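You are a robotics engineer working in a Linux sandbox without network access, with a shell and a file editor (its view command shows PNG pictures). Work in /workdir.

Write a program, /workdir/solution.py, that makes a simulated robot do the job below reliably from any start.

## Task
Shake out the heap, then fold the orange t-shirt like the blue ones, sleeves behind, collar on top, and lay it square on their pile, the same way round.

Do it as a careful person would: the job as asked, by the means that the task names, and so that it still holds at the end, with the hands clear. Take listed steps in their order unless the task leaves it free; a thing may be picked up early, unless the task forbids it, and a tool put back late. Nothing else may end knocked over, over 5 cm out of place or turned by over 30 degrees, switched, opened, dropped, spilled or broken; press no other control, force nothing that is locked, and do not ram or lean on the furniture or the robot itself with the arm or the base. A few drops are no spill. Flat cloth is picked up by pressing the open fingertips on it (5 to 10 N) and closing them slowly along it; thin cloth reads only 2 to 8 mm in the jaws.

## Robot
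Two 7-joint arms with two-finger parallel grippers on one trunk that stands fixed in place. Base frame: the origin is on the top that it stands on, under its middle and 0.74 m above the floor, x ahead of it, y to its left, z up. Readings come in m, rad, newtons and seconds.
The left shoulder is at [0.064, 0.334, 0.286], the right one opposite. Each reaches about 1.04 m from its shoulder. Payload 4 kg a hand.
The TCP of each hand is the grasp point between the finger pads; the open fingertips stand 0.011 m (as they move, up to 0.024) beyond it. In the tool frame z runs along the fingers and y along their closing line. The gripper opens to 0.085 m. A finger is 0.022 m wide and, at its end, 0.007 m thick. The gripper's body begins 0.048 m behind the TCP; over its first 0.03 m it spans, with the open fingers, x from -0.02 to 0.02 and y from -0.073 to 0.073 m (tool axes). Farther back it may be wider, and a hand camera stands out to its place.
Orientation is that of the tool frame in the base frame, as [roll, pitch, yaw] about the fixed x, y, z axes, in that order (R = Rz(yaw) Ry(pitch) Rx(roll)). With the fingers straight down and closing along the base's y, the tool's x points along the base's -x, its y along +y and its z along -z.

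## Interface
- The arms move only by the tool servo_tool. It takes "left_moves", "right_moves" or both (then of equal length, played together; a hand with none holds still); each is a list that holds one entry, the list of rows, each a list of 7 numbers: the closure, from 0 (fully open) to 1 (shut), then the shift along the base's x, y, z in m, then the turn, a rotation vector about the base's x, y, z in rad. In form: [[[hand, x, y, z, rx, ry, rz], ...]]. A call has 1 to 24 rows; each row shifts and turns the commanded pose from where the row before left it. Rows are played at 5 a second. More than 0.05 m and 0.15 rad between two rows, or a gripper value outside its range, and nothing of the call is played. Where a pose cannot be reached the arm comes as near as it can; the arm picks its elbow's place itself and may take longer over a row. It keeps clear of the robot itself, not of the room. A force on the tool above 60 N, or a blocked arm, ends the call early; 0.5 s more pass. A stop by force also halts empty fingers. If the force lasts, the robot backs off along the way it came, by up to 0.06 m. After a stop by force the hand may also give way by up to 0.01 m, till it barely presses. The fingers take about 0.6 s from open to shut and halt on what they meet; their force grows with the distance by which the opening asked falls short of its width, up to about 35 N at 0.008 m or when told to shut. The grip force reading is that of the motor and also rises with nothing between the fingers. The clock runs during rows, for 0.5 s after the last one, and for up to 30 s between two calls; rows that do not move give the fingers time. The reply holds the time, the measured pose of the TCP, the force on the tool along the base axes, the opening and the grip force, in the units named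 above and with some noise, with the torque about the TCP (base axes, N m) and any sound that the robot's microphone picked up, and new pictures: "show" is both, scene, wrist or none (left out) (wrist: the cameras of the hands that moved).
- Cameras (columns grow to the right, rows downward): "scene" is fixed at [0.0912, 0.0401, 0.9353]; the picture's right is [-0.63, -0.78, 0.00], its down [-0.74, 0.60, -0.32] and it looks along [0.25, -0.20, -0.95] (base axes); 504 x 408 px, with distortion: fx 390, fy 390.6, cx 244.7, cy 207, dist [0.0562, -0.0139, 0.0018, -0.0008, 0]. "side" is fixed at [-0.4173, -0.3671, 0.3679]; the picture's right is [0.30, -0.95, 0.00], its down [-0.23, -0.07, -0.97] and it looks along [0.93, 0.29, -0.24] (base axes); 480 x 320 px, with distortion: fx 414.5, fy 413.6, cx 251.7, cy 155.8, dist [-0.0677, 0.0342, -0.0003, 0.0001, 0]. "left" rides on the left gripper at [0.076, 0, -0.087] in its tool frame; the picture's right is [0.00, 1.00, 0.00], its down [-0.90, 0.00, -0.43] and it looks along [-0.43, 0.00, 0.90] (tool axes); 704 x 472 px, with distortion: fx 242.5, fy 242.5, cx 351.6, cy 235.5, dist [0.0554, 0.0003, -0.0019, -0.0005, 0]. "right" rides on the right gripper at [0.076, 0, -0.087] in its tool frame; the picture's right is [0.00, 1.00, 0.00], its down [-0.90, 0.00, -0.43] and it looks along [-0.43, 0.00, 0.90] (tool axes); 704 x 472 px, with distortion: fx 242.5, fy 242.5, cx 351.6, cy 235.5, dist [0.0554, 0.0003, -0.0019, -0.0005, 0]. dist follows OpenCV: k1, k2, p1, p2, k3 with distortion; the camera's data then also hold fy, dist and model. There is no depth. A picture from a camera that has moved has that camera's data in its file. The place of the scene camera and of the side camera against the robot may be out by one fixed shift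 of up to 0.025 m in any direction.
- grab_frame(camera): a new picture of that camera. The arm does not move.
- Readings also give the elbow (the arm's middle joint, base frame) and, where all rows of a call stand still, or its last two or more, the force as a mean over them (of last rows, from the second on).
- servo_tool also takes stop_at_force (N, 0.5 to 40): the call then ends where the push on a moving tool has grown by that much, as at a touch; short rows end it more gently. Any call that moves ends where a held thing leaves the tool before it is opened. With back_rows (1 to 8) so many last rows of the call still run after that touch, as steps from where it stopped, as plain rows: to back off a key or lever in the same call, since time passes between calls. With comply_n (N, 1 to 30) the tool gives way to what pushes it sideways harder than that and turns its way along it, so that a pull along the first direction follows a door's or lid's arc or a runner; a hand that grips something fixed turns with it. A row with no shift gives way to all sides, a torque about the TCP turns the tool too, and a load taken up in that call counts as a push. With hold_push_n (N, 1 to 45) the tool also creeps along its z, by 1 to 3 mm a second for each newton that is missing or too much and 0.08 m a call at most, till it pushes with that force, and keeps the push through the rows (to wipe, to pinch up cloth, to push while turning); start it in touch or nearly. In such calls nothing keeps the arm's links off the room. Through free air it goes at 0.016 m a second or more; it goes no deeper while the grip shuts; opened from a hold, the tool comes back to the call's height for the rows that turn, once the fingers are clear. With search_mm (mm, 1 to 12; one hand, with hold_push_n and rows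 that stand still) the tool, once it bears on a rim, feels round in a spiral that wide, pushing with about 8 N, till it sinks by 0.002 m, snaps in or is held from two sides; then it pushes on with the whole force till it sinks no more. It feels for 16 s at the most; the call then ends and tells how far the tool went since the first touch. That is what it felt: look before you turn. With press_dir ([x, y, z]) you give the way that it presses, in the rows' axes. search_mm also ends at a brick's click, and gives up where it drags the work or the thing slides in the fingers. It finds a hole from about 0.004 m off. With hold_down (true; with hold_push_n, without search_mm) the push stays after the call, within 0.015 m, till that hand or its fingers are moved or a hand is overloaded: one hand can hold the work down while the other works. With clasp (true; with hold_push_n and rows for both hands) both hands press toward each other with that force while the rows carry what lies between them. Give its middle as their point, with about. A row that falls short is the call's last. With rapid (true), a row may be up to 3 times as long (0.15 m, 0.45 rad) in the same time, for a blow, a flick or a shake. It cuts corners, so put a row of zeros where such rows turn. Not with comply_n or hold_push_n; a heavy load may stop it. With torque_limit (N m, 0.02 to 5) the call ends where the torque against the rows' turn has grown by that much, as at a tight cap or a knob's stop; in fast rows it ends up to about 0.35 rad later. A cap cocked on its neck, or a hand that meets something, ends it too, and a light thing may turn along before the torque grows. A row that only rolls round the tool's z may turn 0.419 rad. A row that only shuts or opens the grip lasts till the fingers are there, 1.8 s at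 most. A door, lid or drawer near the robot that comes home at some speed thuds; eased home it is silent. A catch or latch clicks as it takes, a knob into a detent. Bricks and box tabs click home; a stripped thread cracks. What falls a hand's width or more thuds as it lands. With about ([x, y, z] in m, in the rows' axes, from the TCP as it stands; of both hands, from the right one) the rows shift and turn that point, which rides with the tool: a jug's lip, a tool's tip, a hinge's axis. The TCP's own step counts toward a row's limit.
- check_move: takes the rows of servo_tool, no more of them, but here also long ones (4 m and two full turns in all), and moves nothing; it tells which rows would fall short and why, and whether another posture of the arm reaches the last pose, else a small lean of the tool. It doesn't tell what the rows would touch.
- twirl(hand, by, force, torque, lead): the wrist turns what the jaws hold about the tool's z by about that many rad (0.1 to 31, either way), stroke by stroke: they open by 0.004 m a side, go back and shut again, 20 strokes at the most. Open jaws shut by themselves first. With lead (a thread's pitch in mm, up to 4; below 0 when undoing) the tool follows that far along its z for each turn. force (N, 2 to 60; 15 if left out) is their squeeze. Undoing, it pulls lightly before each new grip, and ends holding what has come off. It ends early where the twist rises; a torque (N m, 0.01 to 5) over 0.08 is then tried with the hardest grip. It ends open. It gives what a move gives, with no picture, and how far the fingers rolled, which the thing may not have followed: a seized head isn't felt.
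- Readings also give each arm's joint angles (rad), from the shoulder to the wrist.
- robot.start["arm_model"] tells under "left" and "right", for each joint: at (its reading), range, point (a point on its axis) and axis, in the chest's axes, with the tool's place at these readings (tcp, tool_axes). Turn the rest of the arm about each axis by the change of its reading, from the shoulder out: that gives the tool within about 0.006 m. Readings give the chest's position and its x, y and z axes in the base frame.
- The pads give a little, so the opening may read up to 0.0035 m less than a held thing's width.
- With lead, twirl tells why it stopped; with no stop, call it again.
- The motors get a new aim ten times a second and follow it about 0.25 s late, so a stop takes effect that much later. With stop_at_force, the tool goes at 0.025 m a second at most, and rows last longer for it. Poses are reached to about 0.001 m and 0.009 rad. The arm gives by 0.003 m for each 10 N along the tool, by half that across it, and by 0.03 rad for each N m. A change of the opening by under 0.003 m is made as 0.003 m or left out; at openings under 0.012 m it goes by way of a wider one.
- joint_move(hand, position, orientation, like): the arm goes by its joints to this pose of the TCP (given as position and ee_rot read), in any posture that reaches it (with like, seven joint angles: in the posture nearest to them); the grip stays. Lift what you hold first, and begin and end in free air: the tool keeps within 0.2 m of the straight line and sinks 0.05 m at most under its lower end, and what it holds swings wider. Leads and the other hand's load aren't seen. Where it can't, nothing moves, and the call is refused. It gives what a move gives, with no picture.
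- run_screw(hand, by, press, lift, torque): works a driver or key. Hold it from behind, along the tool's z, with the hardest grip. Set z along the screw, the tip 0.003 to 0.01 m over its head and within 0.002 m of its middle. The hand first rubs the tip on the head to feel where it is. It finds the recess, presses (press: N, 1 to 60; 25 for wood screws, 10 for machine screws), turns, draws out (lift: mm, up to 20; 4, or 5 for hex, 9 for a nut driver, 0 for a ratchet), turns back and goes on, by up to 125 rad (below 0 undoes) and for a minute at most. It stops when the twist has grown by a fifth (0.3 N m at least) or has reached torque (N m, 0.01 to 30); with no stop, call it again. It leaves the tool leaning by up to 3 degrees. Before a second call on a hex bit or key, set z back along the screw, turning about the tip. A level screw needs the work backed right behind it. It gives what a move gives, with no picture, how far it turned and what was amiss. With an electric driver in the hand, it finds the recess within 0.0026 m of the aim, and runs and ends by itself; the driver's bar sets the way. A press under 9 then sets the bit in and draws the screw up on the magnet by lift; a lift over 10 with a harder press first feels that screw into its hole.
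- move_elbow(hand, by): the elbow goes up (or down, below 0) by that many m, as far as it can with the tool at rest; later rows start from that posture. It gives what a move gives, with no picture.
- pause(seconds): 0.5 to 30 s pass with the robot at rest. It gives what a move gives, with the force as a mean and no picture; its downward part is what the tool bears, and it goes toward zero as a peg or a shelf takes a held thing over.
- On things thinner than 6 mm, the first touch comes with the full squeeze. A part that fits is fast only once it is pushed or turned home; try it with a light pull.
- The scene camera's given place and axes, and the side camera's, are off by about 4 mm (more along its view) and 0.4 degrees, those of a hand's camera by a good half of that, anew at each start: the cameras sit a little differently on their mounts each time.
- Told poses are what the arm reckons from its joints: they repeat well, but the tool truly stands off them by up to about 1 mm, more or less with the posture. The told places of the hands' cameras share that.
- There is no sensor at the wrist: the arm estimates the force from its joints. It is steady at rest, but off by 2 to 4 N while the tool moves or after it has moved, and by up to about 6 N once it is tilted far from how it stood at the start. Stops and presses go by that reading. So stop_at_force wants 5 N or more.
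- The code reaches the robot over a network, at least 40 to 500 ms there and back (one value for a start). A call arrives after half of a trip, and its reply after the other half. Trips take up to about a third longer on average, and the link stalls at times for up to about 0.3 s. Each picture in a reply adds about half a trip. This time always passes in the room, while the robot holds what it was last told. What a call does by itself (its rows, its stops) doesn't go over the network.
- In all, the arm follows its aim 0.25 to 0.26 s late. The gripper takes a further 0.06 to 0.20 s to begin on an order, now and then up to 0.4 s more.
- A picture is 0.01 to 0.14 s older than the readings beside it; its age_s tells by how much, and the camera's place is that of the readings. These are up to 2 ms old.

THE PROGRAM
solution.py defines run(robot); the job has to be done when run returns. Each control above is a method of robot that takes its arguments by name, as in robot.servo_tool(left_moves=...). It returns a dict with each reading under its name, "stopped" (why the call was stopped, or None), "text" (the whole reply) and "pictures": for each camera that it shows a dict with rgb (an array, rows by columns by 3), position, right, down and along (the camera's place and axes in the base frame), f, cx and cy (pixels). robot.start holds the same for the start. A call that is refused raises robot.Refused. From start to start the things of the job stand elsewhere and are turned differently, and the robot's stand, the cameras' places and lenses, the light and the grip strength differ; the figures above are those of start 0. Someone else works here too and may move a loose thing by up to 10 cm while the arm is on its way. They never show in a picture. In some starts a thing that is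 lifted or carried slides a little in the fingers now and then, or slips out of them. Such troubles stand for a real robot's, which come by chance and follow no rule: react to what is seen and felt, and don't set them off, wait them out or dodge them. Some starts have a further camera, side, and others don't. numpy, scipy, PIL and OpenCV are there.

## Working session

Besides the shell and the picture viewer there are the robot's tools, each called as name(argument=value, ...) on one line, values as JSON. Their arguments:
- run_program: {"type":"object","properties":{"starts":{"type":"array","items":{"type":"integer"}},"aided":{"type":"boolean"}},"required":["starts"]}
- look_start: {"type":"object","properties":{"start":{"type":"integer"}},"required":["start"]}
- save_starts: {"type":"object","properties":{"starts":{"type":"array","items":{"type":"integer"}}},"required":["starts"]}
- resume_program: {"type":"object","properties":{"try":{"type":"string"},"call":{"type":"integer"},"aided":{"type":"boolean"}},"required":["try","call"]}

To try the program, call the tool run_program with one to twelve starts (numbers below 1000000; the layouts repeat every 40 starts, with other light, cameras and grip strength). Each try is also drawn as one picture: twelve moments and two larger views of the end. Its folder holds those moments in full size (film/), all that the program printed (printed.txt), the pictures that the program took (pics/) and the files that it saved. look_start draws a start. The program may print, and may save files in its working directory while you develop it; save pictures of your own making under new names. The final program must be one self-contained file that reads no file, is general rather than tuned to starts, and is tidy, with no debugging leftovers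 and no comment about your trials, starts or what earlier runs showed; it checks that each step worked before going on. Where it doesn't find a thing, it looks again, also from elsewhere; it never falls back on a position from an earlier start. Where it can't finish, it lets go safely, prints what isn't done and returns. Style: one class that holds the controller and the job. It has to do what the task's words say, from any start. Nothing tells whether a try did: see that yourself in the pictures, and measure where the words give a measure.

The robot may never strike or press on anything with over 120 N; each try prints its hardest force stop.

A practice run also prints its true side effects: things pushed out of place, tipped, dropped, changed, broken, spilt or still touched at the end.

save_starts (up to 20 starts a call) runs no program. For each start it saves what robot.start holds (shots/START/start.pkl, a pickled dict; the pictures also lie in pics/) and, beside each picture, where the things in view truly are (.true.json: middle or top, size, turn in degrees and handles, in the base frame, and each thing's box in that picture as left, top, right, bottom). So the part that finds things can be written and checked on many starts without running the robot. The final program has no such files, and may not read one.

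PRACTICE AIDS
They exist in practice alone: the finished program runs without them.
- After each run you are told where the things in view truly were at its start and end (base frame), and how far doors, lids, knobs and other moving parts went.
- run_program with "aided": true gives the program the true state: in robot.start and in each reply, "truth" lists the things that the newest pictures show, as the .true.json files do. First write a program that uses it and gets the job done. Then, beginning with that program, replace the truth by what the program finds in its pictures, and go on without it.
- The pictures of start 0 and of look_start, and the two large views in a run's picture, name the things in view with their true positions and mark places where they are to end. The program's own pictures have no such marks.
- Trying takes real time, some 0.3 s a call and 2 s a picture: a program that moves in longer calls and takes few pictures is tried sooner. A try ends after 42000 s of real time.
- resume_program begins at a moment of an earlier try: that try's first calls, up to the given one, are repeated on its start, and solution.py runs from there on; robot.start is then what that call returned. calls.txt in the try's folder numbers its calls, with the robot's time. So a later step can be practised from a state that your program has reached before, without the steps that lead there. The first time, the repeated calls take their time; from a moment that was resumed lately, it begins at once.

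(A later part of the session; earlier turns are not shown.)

View /workdir/v/a.png

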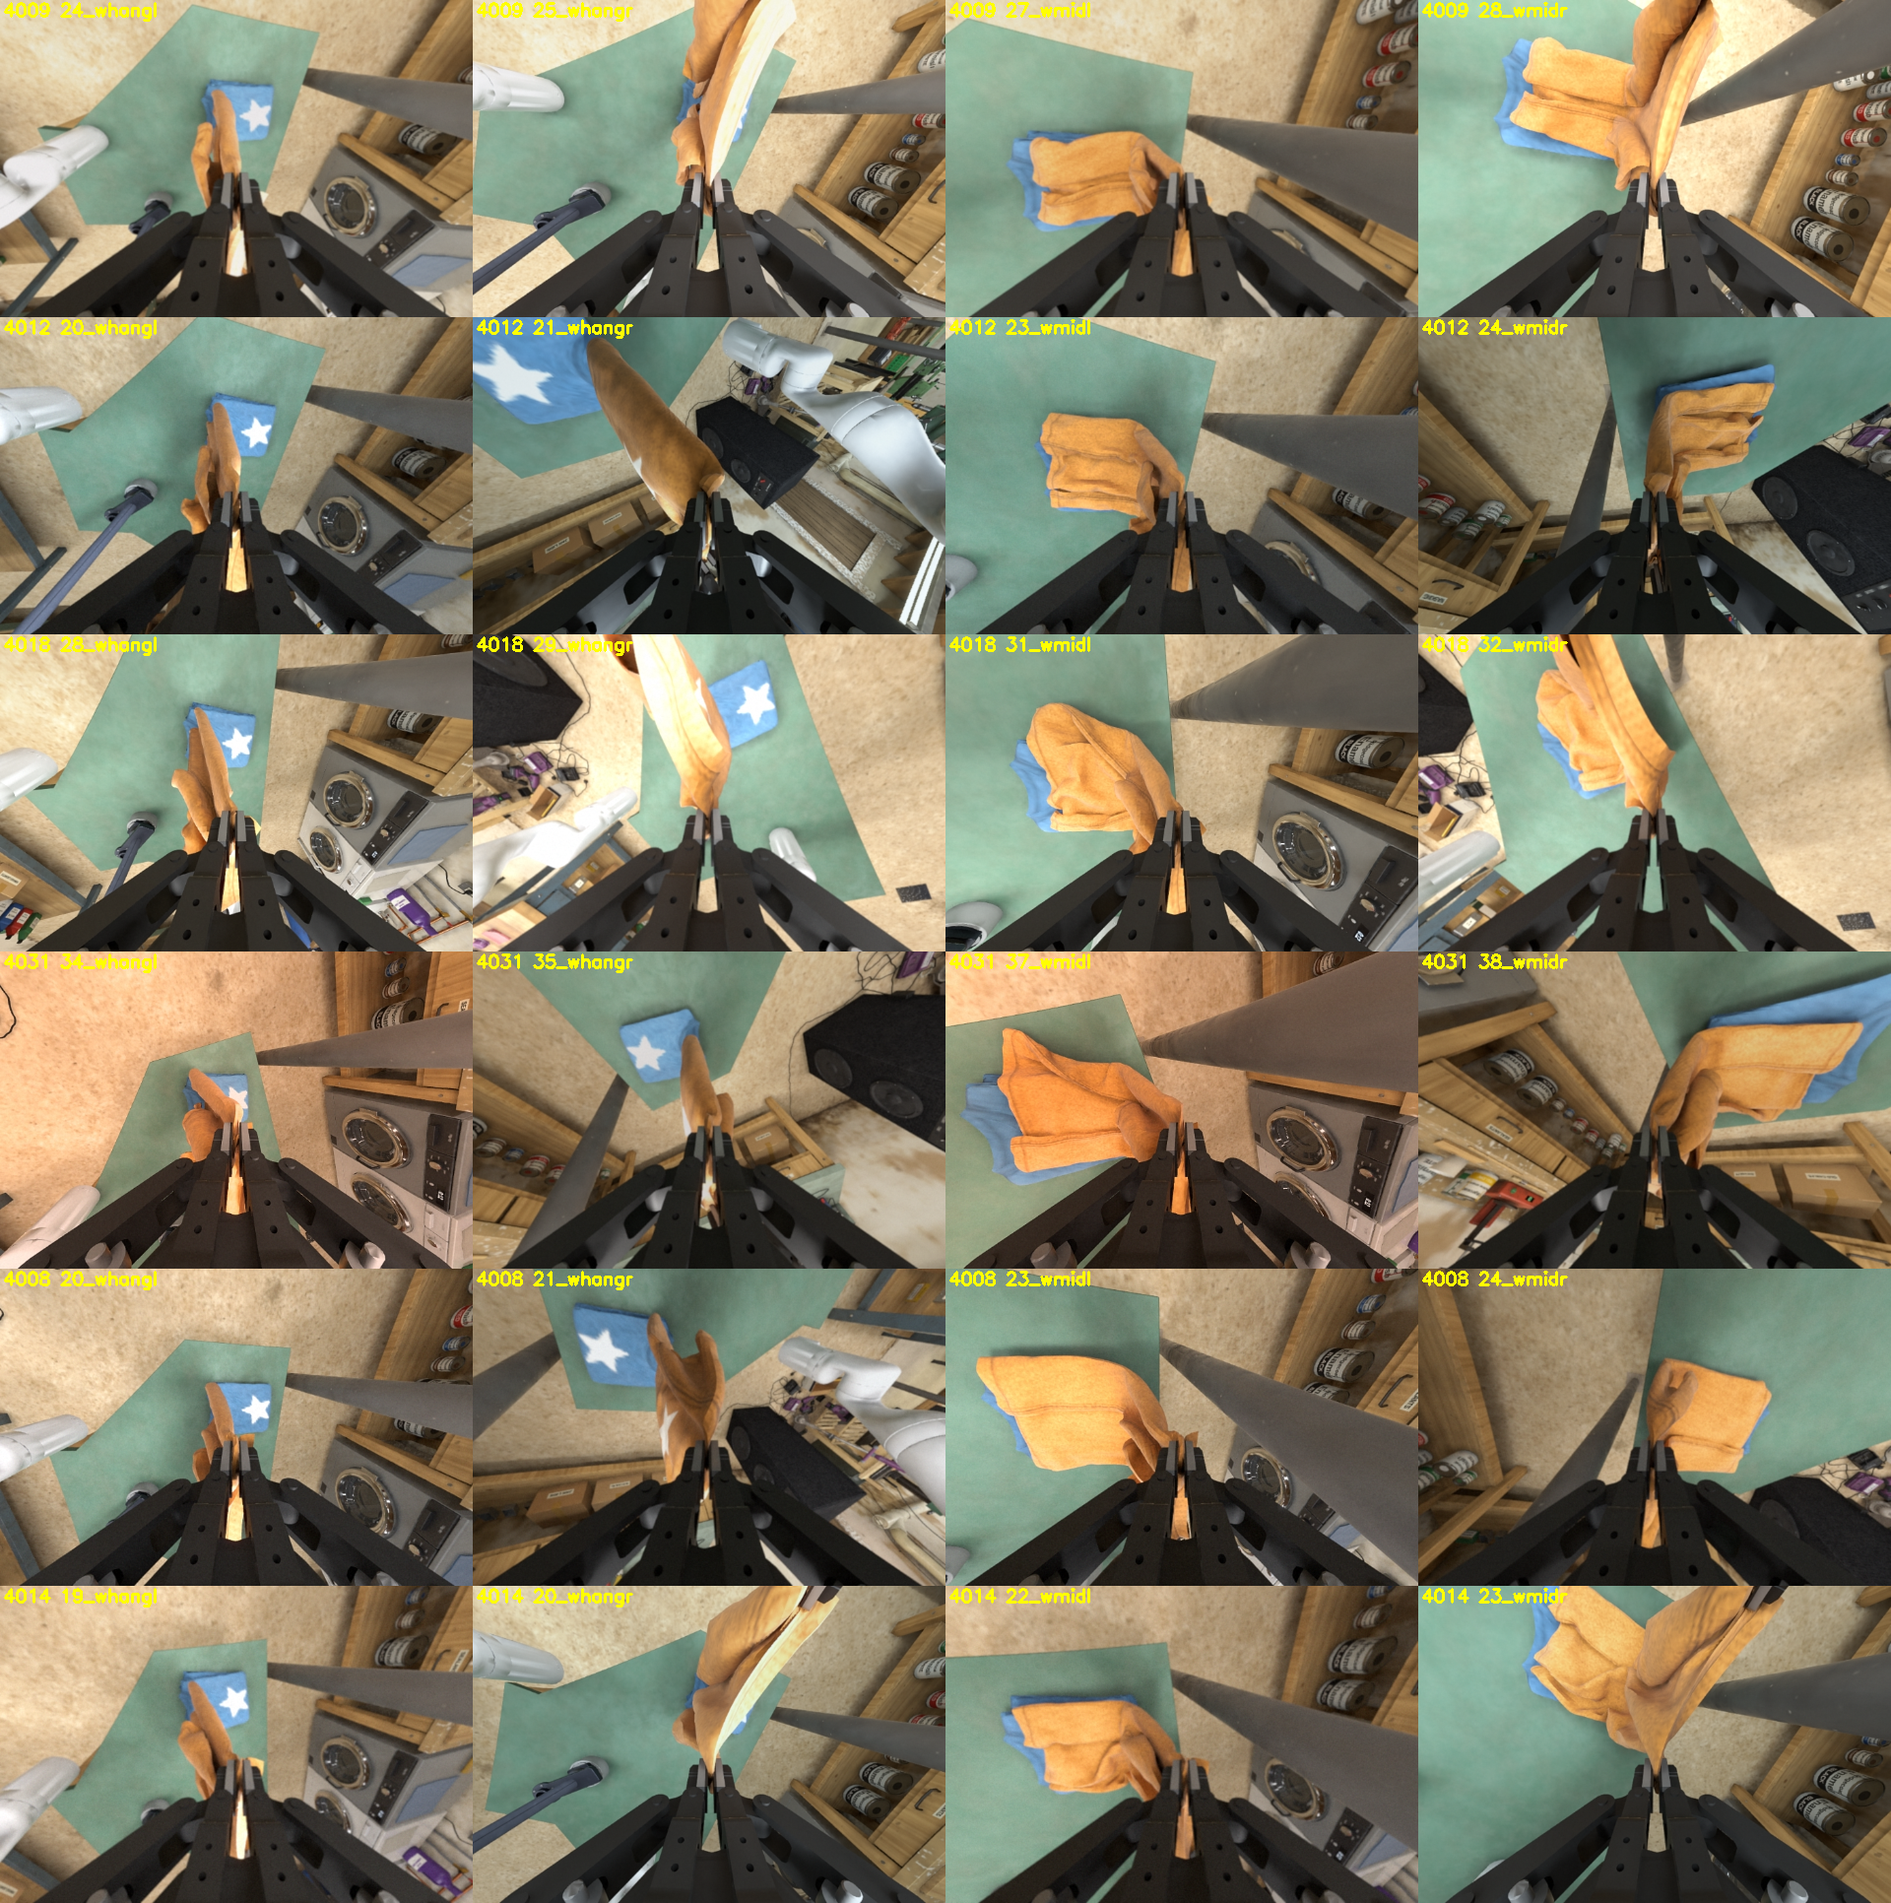

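```bash
cd /workdir; ls; wc -l dev/p/*
```

```text
dev
pics
runs
shots
solution.py
start0
v
014: dev/p014, aided dbg CAP 10000, launched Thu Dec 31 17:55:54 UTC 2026
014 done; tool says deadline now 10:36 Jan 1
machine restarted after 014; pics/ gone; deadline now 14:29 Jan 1
  249 dev/p/1_head.py
  282 dev/p/2_motion.py
  390 dev/p/3_vision.py
  191 dev/p/4_plan.py
  187 dev/p/5_hand.py
  395 dev/p/6_job.py
 1694 total
```

```bash
cd /workdir; cat dev/p/1_head.py dev/p/2_motion.py
```

```text
"""Shake out a heaped t-shirt, fold it like the ones on the pile and lay it on them.

The heap is drawn out by its ends, then laid down by the sleeves and by the hem till it
lies flat and face down. Its sides are folded in. Hung from its shoulders, it is then
laid on the pile hem first, out to the far edge and back, so that the collar ends on top.
"""
import itertools
import re
from collections import namedtuple

import cv2
import numpy as np
from numpy.linalg import norm
from scipy import ndimage
from scipy.spatial.distance import cdist
from scipy.spatial.transform import Rotation

# The arms. Lengths are in m and angles in rad, in the base frame.
HANDS = ("left", "right")
ORDERS = (HANDS, HANDS[::-1])
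OTHER = {"left": "right", "right": "left"}
SIDE = {"left": 1, "right": -1}
SHOULDER = {hand: np.array([0.06, 0.33 * SIDE[hand], 0.2857]) for hand in HANDS}
UPPER_ARM, FOREARM, HAND = 0.4208, 0.3143, 0.3095
OPEN = 0.085
HELD = 0.0012
YAW_RANGE = 2.7
IMPOSSIBLE = 120
TIME_LIMIT, LAST_RESTART = 1700, 1100

# A pose is the TCP's place, the heading of the hand camera's side, the tilt of the
# wrist from the vertical as a vector along the table, and the opening of the jaws.
XY, XYZ, Z, YAW, LEAN, GAP = slice(0, 2), slice(0, 3), 2, 3, slice(4, 6), 6
LEANS = np.array([lean for lean in itertools.product(np.arange(-7, 8) * 0.13, repeat=2)
                  if norm(lean) < 0.95])

# Balls that cover a hand: towards its camera, across the jaws, towards the wrist, radius.
HAND_BALLS = np.array([
    (0, 0, 0, 0.018), (0, 0.03, 0.05, 0.026), (0, -0.03, 0.05, 0.026), (0, 0, 0.09, 0.042),
    (0, 0, 0.14, 0.042), (0, 0, 0.2, 0.04), (0, 0, 0.255, 0.043), (0, 0, 0.31, 0.058),
    (0.078, 0, 0.095, 0.025), (0.055, 0.022, 0.165, 0.028), (0.055, -0.022, 0.165, 0.028)])
ARM_RADII = np.r_[HAND_BALLS[:, 3], 0.046, 0.05, 0.056, 0.08, 0.058, 0.054, 0.05, 0.05]
IN_HAND, IN_UPPER_ARM = slice(0, len(HAND_BALLS)), slice(-3, None)

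# Balls that cover the camera post and the foot of each arm: x, y, z, radius.
POST = np.array([(0, 0, 0.02, 0.046)]
                + [(x, 0, 0.09, 0.025) for x in np.arange(-0.09, 0.07, 0.0375)]
                + [(-0.28 * (z - 0.1), 0, z, 0.024) for z in np.arange(0.14, 0.85, 0.05)])
FEET = np.array([(*SHOULDER[hand][XY], z, radius) for hand in HANDS
                 for z, radius in ((0.04, 0.05), (0.11, 0.05), (0.18, 0.05), (0.2857, 0.065))])
STAND = np.r_[POST, FEET]
UPRIGHTS = np.array([(0, 0), SHOULDER["left"][XY], SHOULDER["right"][XY]])

# The shirt lying flat, x across it and y from the hem to the collar.
HALF_WIDTH, LENGTH, STAR = 0.157, 0.42, np.array([0.0, 0.265])
HALF_OUTLINE = [(HALF_WIDTH, 0), (HALF_WIDTH, 0.255), (0.19, 0.248), (0.225, 0.335),
                (0.125, 0.385), (0.048, LENGTH), (0.02, 0.405)]
OUTLINE = np.array(HALF_OUTLINE + [(-x, y) for x, y in HALF_OUTLINE[::-1]])
RIM = np.concatenate([np.linspace(start, end, int(norm(end - start) / 0.006), endpoint=False)
                      for start, end in zip(OUTLINE, np.roll(OUTLINE, -1, 0))])
CORNERS = np.array([(-HALF_WIDTH, 0), (HALF_WIDTH, 0)])
CUFFS = np.array([(-0.215, 0.315), (0.215, 0.315)])
FOLD_LINE = 0.089

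# The height of the pile, and how much of its width and length is too shaded to show blue.
PILE_HEIGHT, PILE_RIM = 0.042, np.array([0.004, 0.008])

# Pictures are redrawn as seen from above, on this grid.
CELL = 0.002
GRID = np.stack(np.meshgrid(np.arange(-0.2, 0.8, CELL), np.arange(-0.7, 0.7, CELL),
                            indexing="ij"), -1)
UPRIGHT_DISTANCE = norm(GRID[..., None, :] - UPRIGHTS, axis=-1).min(-1)

# A place to pinch and the heading from it out of the cloth. At a tip the jaws close
# across that heading. At an edge they close along it, and only the outer finger moves.
# The leeway is how much farther in it may be pinched to spare the arm.
Spot = namedtuple("Spot", "point out at_edge gap leeway", defaults=(0.026,))
View = namedtuple("View", "rgb warmth seen table orange blue white")
Cloth = namedtuple("Cloth", "mask points outline star view")
Pile = namedtuple("Pile", "centre collar size")
Shape = namedtuple("Shape", "match face_up corners cuffs")
Flat = namedtuple("Flat", "hem ahead share")
Plan = namedtuple("Plan", "cost spots grasps choice")

# Where hands end a drag, its direction, and 1 or -1 as the first point is left or right.
Lay = namedtuple("Lay", "end drag side")
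Laid = namedtuple("Laid", "hold lay")

# A way to hold the shirt and drag it down. It gives the most distance between the hands,
# the length that hangs, how far the held tips point ahead, and the sides allowed with their
# costs. The rest is in the lay's axes, for side 1: the boxes that need free table (half
# width, front, rear, weight), and the pairs of points to be pinched later. These are tips
# unless the way out of their edge is given. If handed, the first is the left hand's.
Hold = namedtuple("Hold", "span drop splay sides boxes pairs")
Pair = namedtuple("Pair", "first second out handed", defaults=(None, False))
BY_ONE_TIP = Hold(
    0.0, 0.46, 1.57, sides=((1, 0),),
    boxes=((0.05, -0.05, -0.3, 0.1), (0.05, -0.33, -0.47, 0.3)),
    pairs=(Pair((0, 0), (0, -0.44)), Pair((0.04, 0), (0.04, -0.35)),
           Pair((-0.04, 0), (-0.04, -0.35))))
BY_A_FLAP = BY_ONE_TIP._replace(drop=0.45)
ROPES = (BY_ONE_TIP, BY_A_FLAP)
BY_THE_ENDS = Hold(
    0.5, 0.27, 0.0, sides=((1, 0), (-1, 0)),
    boxes=((0.235, 0.01, -0.1, 0.03), (0.13, -0.14, -0.29, 0.05)),
    pairs=(Pair((-0.22, -0.02), (0.1, -0.27)), Pair((-0.1, -0.27), (0.22, -0.02))))
BY_THE_SLEEVES = Hold(
    0.44, 0.3, 0.0, sides=((1, 0), (-1, 25)),
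    boxes=((0.21, 0.01, -0.04, 0.02), (0.15, -0.08, -0.22, 0.03), (0.16, -0.27, -0.32, 0.2)),
    pairs=(Pair((-0.135, -0.27), (0.135, -0.27), (0, -1), True),))
BY_THE_HEM = Hold(
    0.305, 0.4, 0.8, sides=((-1, 0),),
    boxes=((0.1, 0.02, -0.37, 0.3), (0.155, 0.02, -0.33, 0.06), (0.21, -0.25, -0.32, 0.02),
           (0.05, -0.395, -0.395, 0.3)),
    pairs=(Pair((0.13, 0), (0.175, -0.28), (1, 0)), Pair((-0.13, 0), (-0.175, -0.28), (-1, 0)),
           Pair((-0.072, -0.352), (0.072, -0.352), (0, -1), True)))
TO_CHANGE_HANDS = Hold(
    0.305, 0.4, 0.8, sides=((1, 30), (-1, 0)),
    boxes=((0.15, 0.02, -0.08, 0.2), (0.15, -0.12, -0.3, 0.02), (0.05, -0.38, -0.38, 0.02)),
    pairs=(Pair((-0.135, 0), (0.135, 0), (0, 1), True),))


class Setback(Exception):
    """A step did not have the effect that the next one needs."""


def wrap(angle):
    return (angle + np.pi) % (2 * np.pi) - np.pi


def unit(vector):
    return vector / np.maximum(norm(vector, axis=-1, keepdims=True), 1e-9)


def heading(vector):
    return np.arctan2(vector[..., 1], vector[..., 0])


def bearing(line):
    """The heading of a line from the right hand to the left, with no jump unless they cross."""
    return np.pi / 2 + wrap(heading(line) - np.pi / 2)


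def towards(angle):
    return np.stack([np.cos(angle), np.sin(angle)], -1)


def left_of(vector):
    return np.stack([-vector[..., 1], vector[..., 0]], -1)


def place(origin, ahead, points):
    """Base coordinates of points given as (to the right, ahead) from an origin."""
    points = np.asarray(points, float)
    return origin + points[..., 1:] * ahead - points[..., :1] * left_of(ahead)


def local(origin, ahead, points):
    """The inverse of place."""
    offset = points - origin
    return np.stack([-(offset * left_of(ahead)).sum(-1), (offset * ahead).sum(-1)], -1)


def excess(amount, scale):
    """A penalty for the part of an amount that lies above zero."""
    return (np.maximum(amount, 0) / scale) ** 2


def tangle(left, right):
    """A penalty for arms that come close, seen from above, with hands at these places."""
    shares = np.array([[0.4], [0.6], [0.8], [1]])
    left, right = (SHOULDER[hand][XY] + shares * (at[..., None, :] - SHOULDER[hand][XY])
                   for hand, at in zip(HANDS, (left, right)))
    return excess(0.125 - norm(left[..., None, :] - right[..., None, :, :], axis=-1)
                  .min((-1, -2)), 0.02)


def lookup(image, points):
    """The values of an image on the grid at places on the table."""
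    index = np.rint((points - GRID[0, 0]) / CELL).astype(int)
    index = np.clip(index, 0, np.array(GRID.shape[:2]) - 1)
    return image[index[..., 0], index[..., 1]]


def disc(radius):
    return cv2.getStructuringElement(cv2.MORPH_ELLIPSE, (2 * round(radius / CELL) + 1,) * 2)


def grown(mask, radius):
    return cv2.dilate(mask.astype(np.uint8), disc(radius)) > 0


def despeckled(mask, radius):
    return cv2.morphologyEx(mask.astype(np.uint8), cv2.MORPH_OPEN, disc(radius)) > 0


def largest(mask):
    labels, count = ndimage.label(mask)
    return labels == 1 + np.argmax(np.bincount(labels.ravel())[1:]) if count else mask


def hull(mask):
    filled = np.zeros(mask.shape, np.uint8)
    if mask.any():
        cv2.fillConvexPoly(filled, cv2.convexHull(cv2.findNonZero(mask.astype(np.uint8))), 1)
    return filled > 0


def area(mask):
    return np.count_nonzero(mask) * CELL ** 2


def pose(xy, z, yaw=0.0, lean=(0, 0), gap=OPEN):
    return np.r_[xy, z, yaw, lean, gap]


def moved(start, xy=None, z=None, yaw=None, lean=None, gap=None):
    """A copy of a pose, or of many, with some parts replaced."""
    result = np.array(start, float)
    for part, value in ((XY, xy), (Z, z), (YAW, yaw), (LEAN, lean), (GAP, gap)):
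        if value is not None:
            result[..., part] = value
    return result


def rotation(poses):
    yaw, lean = poses[..., YAW, None], poses[..., LEAN]
    tilt = Rotation.from_rotvec(np.concatenate([left_of(lean), 0 * yaw], -1))
    return tilt * Rotation.from_rotvec(yaw * [0, 0, 1]) * Rotation.from_rotvec([np.pi, 0, 0])


def fingertip(gap):
    """How far the fingertips stand beyond the TCP at an opening."""
    return np.sqrt(0.057 ** 2 - (gap / 2 - 0.006) ** 2) - 0.0327


def subdivided(starts, ways, step, turn):
    """Poses from the starts through the ways, no more than a step and a turn apart."""
    full = {hand: np.vstack([starts[hand], way]) for hand, way in ways.items()}
    counts = 0
    for way in full.values():
        change = np.diff(way, axis=0)
        tilt = norm(change[:, LEAN], axis=1)
        swing = np.hypot(abs(change[:, YAW]) + 0.45 * tilt, tilt)
        counts = np.maximum(counts, np.maximum(norm(change[:, XYZ], axis=1) / step, swing / turn))
    times = np.concatenate([index + np.linspace(0, 1, int(count) + 2)[1:]
                            for index, count in enumerate(counts)])
    return {hand: np.stack([np.interp(times, np.arange(len(way)), column) for column in way.T], 1)
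            for hand, way in full.items()}


class ShirtFolder:
    """Drives both arms through the job."""

    def __init__(self, robot):
        self.robot = robot
        self.reading = robot.start
        self.at = {hand: self.measured(hand) for hand in HANDS}
        self.tint = {}
        self.edge_distance = np.zeros(GRID.shape[:2])
        self.ease = None
        self.pile = None
        self.places = {}
        self.shapes = self.folded_shapes()
        self.centre = None
        self.lays = []
        self.last = None
        self.missed = []
        self.setbacks = 0
        self.random = np.random.default_rng(0)

    # The model of the arms

    @staticmethod
    def limbs(hand, poses):
        """The centres of the balls that cover an arm with its elbow up."""
        lean, yaw = poses[..., LEAN], poses[..., YAW]
        tilt = norm(lean, axis=-1, keepdims=True)
        up = np.concatenate([lean * np.sinc(tilt / np.pi), np.cos(tilt)], -1)
        out = np.stack([np.cos(yaw), np.sin(yaw), 0 * yaw], -1)
        out -= (out * up).sum(-1, keepdims=True) / (1 + up[..., 2:]) * (up + [0, 0, 1])
        axes = np.stack([out, np.cross(up, out), up], -2)
        wrist = poses[..., XYZ] + HAND * up
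        reach = norm(wrist - SHOULDER[hand], axis=-1, keepdims=True)
        ray = (wrist - SHOULDER[hand]) / reach
        along = np.minimum((UPPER_ARM ** 2 - FOREARM ** 2 + reach ** 2) / (2 * reach), UPPER_ARM)
        elbow = (SHOULDER[hand] + ray * along
                 + unit([0, 0, 1] - ray * ray[..., 2:]) * np.sqrt(UPPER_ARM ** 2 - along ** 2))
        arm = ([wrist + (elbow - wrist) * share for share in (0.25, 0.5, 0.75, 1)]
               + [elbow + (SHOULDER[hand] - elbow) * share for share in (0.2, 0.4, 0.6, 0.8)])
        return np.concatenate([poses[..., None, XYZ] + HAND_BALLS[:, :3] @ axes,
                               np.stack(arm, -2)], -2)

    def strain(self, hand, poses):
        """How near each pose brings an arm to its limits, the stand or the room around."""
        balls = self.limbs(hand, poses)
        tip, wrist, elbow = balls[:, 0], balls[:, 7], balls[:, -5]
        reach = norm(wrist - SHOULDER[hand], axis=1)
        bend = np.arccos(np.clip((unit(wrist - elbow) * unit(tip - wrist)).sum(1), -1, 1))
        arm = wrist[:, XY] - SHOULDER[hand][XY]
        forearm = (wrist - elbow)[:, XY] - poses[:, LEAN] * (wrist - elbow)[:, Z, None]
        twist = poses[:, YAW] - heading(arm) - wrap(heading(forearm) - heading(arm))
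        gaps = (cdist(balls.reshape(-1, 3), STAND[:, :3]).reshape(len(poses), -1, len(STAND))
                - ARM_RADII[:, None] - STAND[:, 3])
        own = (norm(balls[:, :4, None] - balls[:, None, IN_UPPER_ARM], axis=-1)
               - ARM_RADII[:4, None] - ARM_RADII[IN_UPPER_ARM])
        gap = np.min([gaps[:, IN_HAND].min((1, 2)), gaps[:, :, :len(POST)].min((1, 2)),
                      own.min((1, 2)), (balls[:, 3:, 2] - ARM_RADII[3:]).min(1)], 0)
        in_plan = balls[:, IN_HAND, XY]
        astray = ARM_RADII[IN_HAND] + np.minimum(
            -lookup(self.edge_distance, in_plan) - 0.035,
            norm(in_plan - SHOULDER[hand][XY], axis=-1) - 0.46)
        return (excess(0.265 - reach, 0.006) + excess(reach - 0.7, 0.008)
                + excess(bend - 1.9, 0.04) + excess(abs(twist) - YAW_RANGE, 0.1)
                + excess(0.17 - norm(arm, axis=1), 0.02) + excess(abs(heading(arm)) - 1.7, 0.1)
                + excess(0.028 - gap, 0.007) + excess(0.012 - gap, 0.0007)
                + excess(astray.max(1), 0.007))

    def crowding(self, left, right):
        """How near the arms come to each other, for each pair of their poses."""
        distances = cdist(self.limbs("left", left).reshape(-1, 3),
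                          self.limbs("right", right).reshape(-1, 3))
        gap = (distances.reshape(len(left), len(ARM_RADII), len(right), -1)
               - ARM_RADII[:, None, None] - ARM_RADII).min((1, 3))
        crossing = np.minimum(tangle(left[:, None, XY], right[:, XY]), 12)
        return excess(0.035 - gap, 0.008) + excess(0.012 - gap, 0.0007) + crossing

    def ease_map(self, hand):
        """The least strain of a hand over the table, coarsely, at three heights."""
        places = GRID[::10, ::10].reshape(-1, 2)
        outward = unit(places - SHOULDER[hand][XY])
        poses = np.zeros((len(places), 7))
        maps = []
        for z in (0.03, 0.22, 0.42):
            costs = [3 * tilt ** 2 + self.strain(hand, moved(
                poses, places, z, heading(outward) + turn, outward * tilt))
                for tilt in np.arange(-0.8, 0.7, 0.16) for turn in (-1.5, 1.5)]
            coarse = np.minimum(np.min(costs, 0), 30).reshape(GRID[::10, ::10].shape[:2])
            maps.append(ndimage.map_coordinates(
                coarse, np.indices(GRID.shape[:2]) / 10, order=1, mode="nearest"))
        return maps

    # Moving

    def measured(self, hand):
        place_now = np.array(self.reading[hand + "_position"], float)
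        turn = Rotation.from_euler("xyz", self.reading[hand + "_ee_rot"])
        up = -turn.apply([0, 0, 1])
        lean = unit(up[XY]) * np.arccos(np.clip(up[Z], -1, 1))
        yaw = heading((Rotation.from_rotvec(np.r_[-left_of(lean), 0]) * turn).apply([1, 0, 0]))
        rough = (heading(place_now + HAND * up - SHOULDER[hand])
                 - SIDE[hand] * self.reading[hand + "_joint angles"][6])
        gap = 0.0 if self.reading[hand + "_grip_width"] < 0.012 else OPEN
        return pose(place_now[XY], place_now[Z], rough + wrap(yaw - rough), lean, gap)

    def holds(self, hand):
        return self.at[hand][GAP] == 0 and self.reading[hand + "_grip_width"] > HELD

    def route(self, ways, start=None, fixed_end=False):
        """Lean the hands along their ways so that the arms reach and keep clear.

        The leans given in the ways are wishes. Returns the cost and the new ways.
        """
        start = start or self.at
        ways = subdivided(start, ways, 0.14, 0.8)
        count = len(next(iter(ways.values())))
        options, costs = {}, {}
        for hand in HANDS:
            options[hand], costs[hand] = [start[hand][None]], [np.zeros(1)]
            for index in range(count):
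                wish = ways[hand][index] if hand in ways else start[hand]
                if hand not in ways or (fixed_end and index == count - 1):
                    poses = wish[None]
                else:
                    poses = moved(np.tile(wish, (len(LEANS), 1)), lean=LEANS + wish[LEAN])
                cost = self.strain(hand, poses) + 3 * ((poses - wish) ** 2).sum(1)
                best = np.argsort(cost)[:14]
                options[hand].append(poses[best])
                costs[hand].append(cost[best])
        total, links = np.zeros(1), []
        for index in range(1, count + 1):
            left, right = (8 * cdist(options[hand][index][:, LEAN],
                                     options[hand][index - 1][:, LEAN]) ** 2 for hand in HANDS)
            steps = left[:, None, :, None] + right[None, :, None, :]
            steps = steps.reshape(-1, len(total)) + total
            here = (self.crowding(options["left"][index], options["right"][index])
                    + costs["left"][index][:, None] + costs["right"][index])
            links.append(steps.argmin(1))
            total = steps.min(1) + here.ravel()
        state, chosen = total.argmin(), {hand: [] for hand in HANDS}
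        for index in range(count, 0, -1):
            for hand, pick in zip(HANDS, divmod(state, len(options["right"][index]))):
                chosen[hand].insert(0, options[hand][index][pick])
            state = links[index - 1][state]
        return total.min() / np.sqrt(count), {hand: np.array(chosen[hand]) for hand in ways}

    def play(self, ways, step=0.047, **options):
        """Move hands through lists of poses. Returns why they did not arrive, if so.

        A call ends at a row that falls short; the rest is played from where the hands are.
        """
        if step > 0.05:
            options["rapid"] = True
        patience, left_over = 5, True
        while left_over:
            ways = subdivided(self.at, ways, step, 0.42 if step > 0.05 else 0.14)
            moves = {}
            for hand, way in ways.items():
                part = np.vstack([self.at[hand], way[:24]])
                turns = (rotation(part[1:]) * rotation(part[:-1]).inv()).as_rotvec()
                rows = np.c_[np.clip(1 - part[1:, GAP] / OPEN, 0, 1),
                             np.diff(part[:, XYZ], axis=0), turns]
                moves[hand + "_moves"] = [rows.tolist()]
            self.reading = self.robot.servo_tool(**moves, **options)
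            short = re.search(r"out of reach.*?row (\d+)", self.reading["text"])
            done = int(short[1]) if short else len(rows)
            aims = {hand: way[done - 1] for hand, way in ways.items()}
            self.at.update(aims)
            self.take_stock(bool(short or self.reading["stopped"]))
            if self.reading["stopped"]:
                return self.reading["stopped"]
            ways = {hand: way[done:] for hand, way in ways.items()}
            left_over = len(next(iter(ways.values())))
            if short:
                patience -= 1
                miss = max(norm(self.at[hand][XYZ] - aims[hand][XYZ]) for hand in ways)
                if not patience or miss > (0.04 if left_over else 0.012):
                    return "an arm cannot go that way"
                self.raise_elbows()
        return None

    def take_stock(self, cut_short=False):
        """Adopt the measured poses, except where the commanded one is only loaded."""
        for hand, aim in self.at.items():
            now = self.measured(hand)
            loaded = aim[GAP] == 0 or aim[Z] < 0.075
            if cut_short or not loaded or norm(now[XYZ] - aim[XYZ]) > 0.009:
                self.at[hand] = moved(now, gap=aim[GAP])

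    def move(self, ways, **options):
        """Play ways that have to run to their end and must not lose what is held."""
        holding = [hand for hand in ways if self.holds(hand) and ways[hand][-1][GAP] == 0]
        stopped = self.play(ways, **options)
        if stopped:
            raise Setback(stopped)
        if not all(self.holds(hand) for hand in holding):
            raise Setback("the shirt slipped from the fingers")

    def arc(self, hand, goal, turning, tuck, height, leader):
        """A way round the shoulder, drawn in to `tuck`, after the leader's if there is one."""
        ends = np.array([self.at[hand], goal])
        arms = ends[:, XY] - SHOULDER[hand][XY]
        shares = np.linspace(0, 1, 7)
        if leader:
            shares = np.clip(np.linspace(0, 1.6, 10) - 0.6 * (hand != leader), 0, 1)
        radii = np.interp(shares, (0, 1), norm(arms, axis=1))
        radii -= np.maximum(radii - tuck, 0) * np.interp(shares, (0, 0.3, 0.7, 1), (0, 1, 1, 0))
        angles = np.interp(shares, (0, 1), heading(arms))
        way = ends[0] + shares[:, None] * (goal - ends[0])
        return np.vstack([moved(
            way, SHOULDER[hand][XY] + radii[:, None] * towards(angles), np.maximum(way[:, Z], height),
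            angles + np.interp(shares, turning, ends[:, YAW] - heading(arms)), gap=goal[GAP]), goal])

    def hazard(self, ways):
        """How near the arms come to each other on their ways if one lags a little."""
        ways = subdivided(self.at, ways, 0.045, 0.3)
        count = len(next(iter(ways.values())))
        left, right = (ways.get(hand, np.tile(self.at[hand], (count, 1))) for hand in HANDS)
        return np.tril(np.triu(self.crowding(left, right), -2), 2).max()

    def travel(self, goals, fixed_end=True):
        """Bring empty hands to poses by the least strained of some arcs, or by the next best."""
        arcs = list(itertools.product(((0, 1), (0, 0.4), (0.6, 1)), (1.0, 0.33), (0.17, 0.33),
                                      (None, *goals) if len(goals) == 2 else (None,)))
        for _ in range(3):
            self.raise_elbows()
            plans = []
            for arc in arcs:
                cost, ways = self.route({hand: self.arc(hand, goal, *arc)
                                         for hand, goal in goals.items()}, fixed_end=fixed_end)
                plans.append((cost + self.hazard(ways) + 0.1 * len(plans), arc, ways))
                if min(plan[0] for plan in plans) < 2 + 0.5 * len(plans):
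                    break
            _, arc, ways = min(plans, key=lambda plan: plan[0])
            stopped = self.play(ways, step=0.11)
            if not stopped:
                return
            arcs.remove(arc)
        raise Setback(stopped)

    def raise_elbows(self):
        """Undo the drift of the elbows from their upright planes, with the hands at rest.

        An upper arm that has rolled far would flip over, so it is unwound instead.
        """
        for hand in HANDS:
            if norm(self.limbs(hand, self.at[hand])[-5] - self.reading[hand + "_elbow"]) < 0.06:
                continue
            if abs(self.reading[hand + "_joint angles"][2]) < 1.2:
                try:
                    self.reading = self.robot.move_elbow(hand=hand, by=0.2)
                except self.robot.Refused:
                    continue
                self.take_stock()
            elif self.at[hand][Z] > 0.15 and not all(map(self.holds, HANDS)):
                self.square_arm(hand)

    def square_arm(self, hand):
        """Unwind the joints of an arm, in free air, to the posture that the model assumes."""
        if abs(self.reading[hand + "_joint angles"][2]) < 0.3:
            return
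        here = self.at[hand]
        balls = self.limbs(hand, here) - SHOULDER[hand]
        arm = heading(balls[7])
        here = moved(here, yaw=np.clip(here[YAW], arm - 2.8, arm + 2.8))
        upper, fore, tool = (np.arctan2(link[XY] @ towards(arm), link[Z]) for link in
                             (balls[-5], balls[7] - balls[-5], balls[0] - balls[7]))
        like = [-SIDE[hand] * arm, upper, 0, wrap(fore - upper), 0, wrap(tool - fore),
                SIDE[hand] * (arm - here[YAW])]
        try:
            self.reading = self.robot.joint_move(
                hand=hand, position=here[XYZ].tolist(), like=[float(q) for q in like],
                orientation=rotation(here).as_euler("xyz").tolist())
        except self.robot.Refused:
            return
        self.take_stock()

    @staticmethod
    def parked(hand):
        return pose((0.36, 0.5 * SIDE[hand]), 0.33)
```

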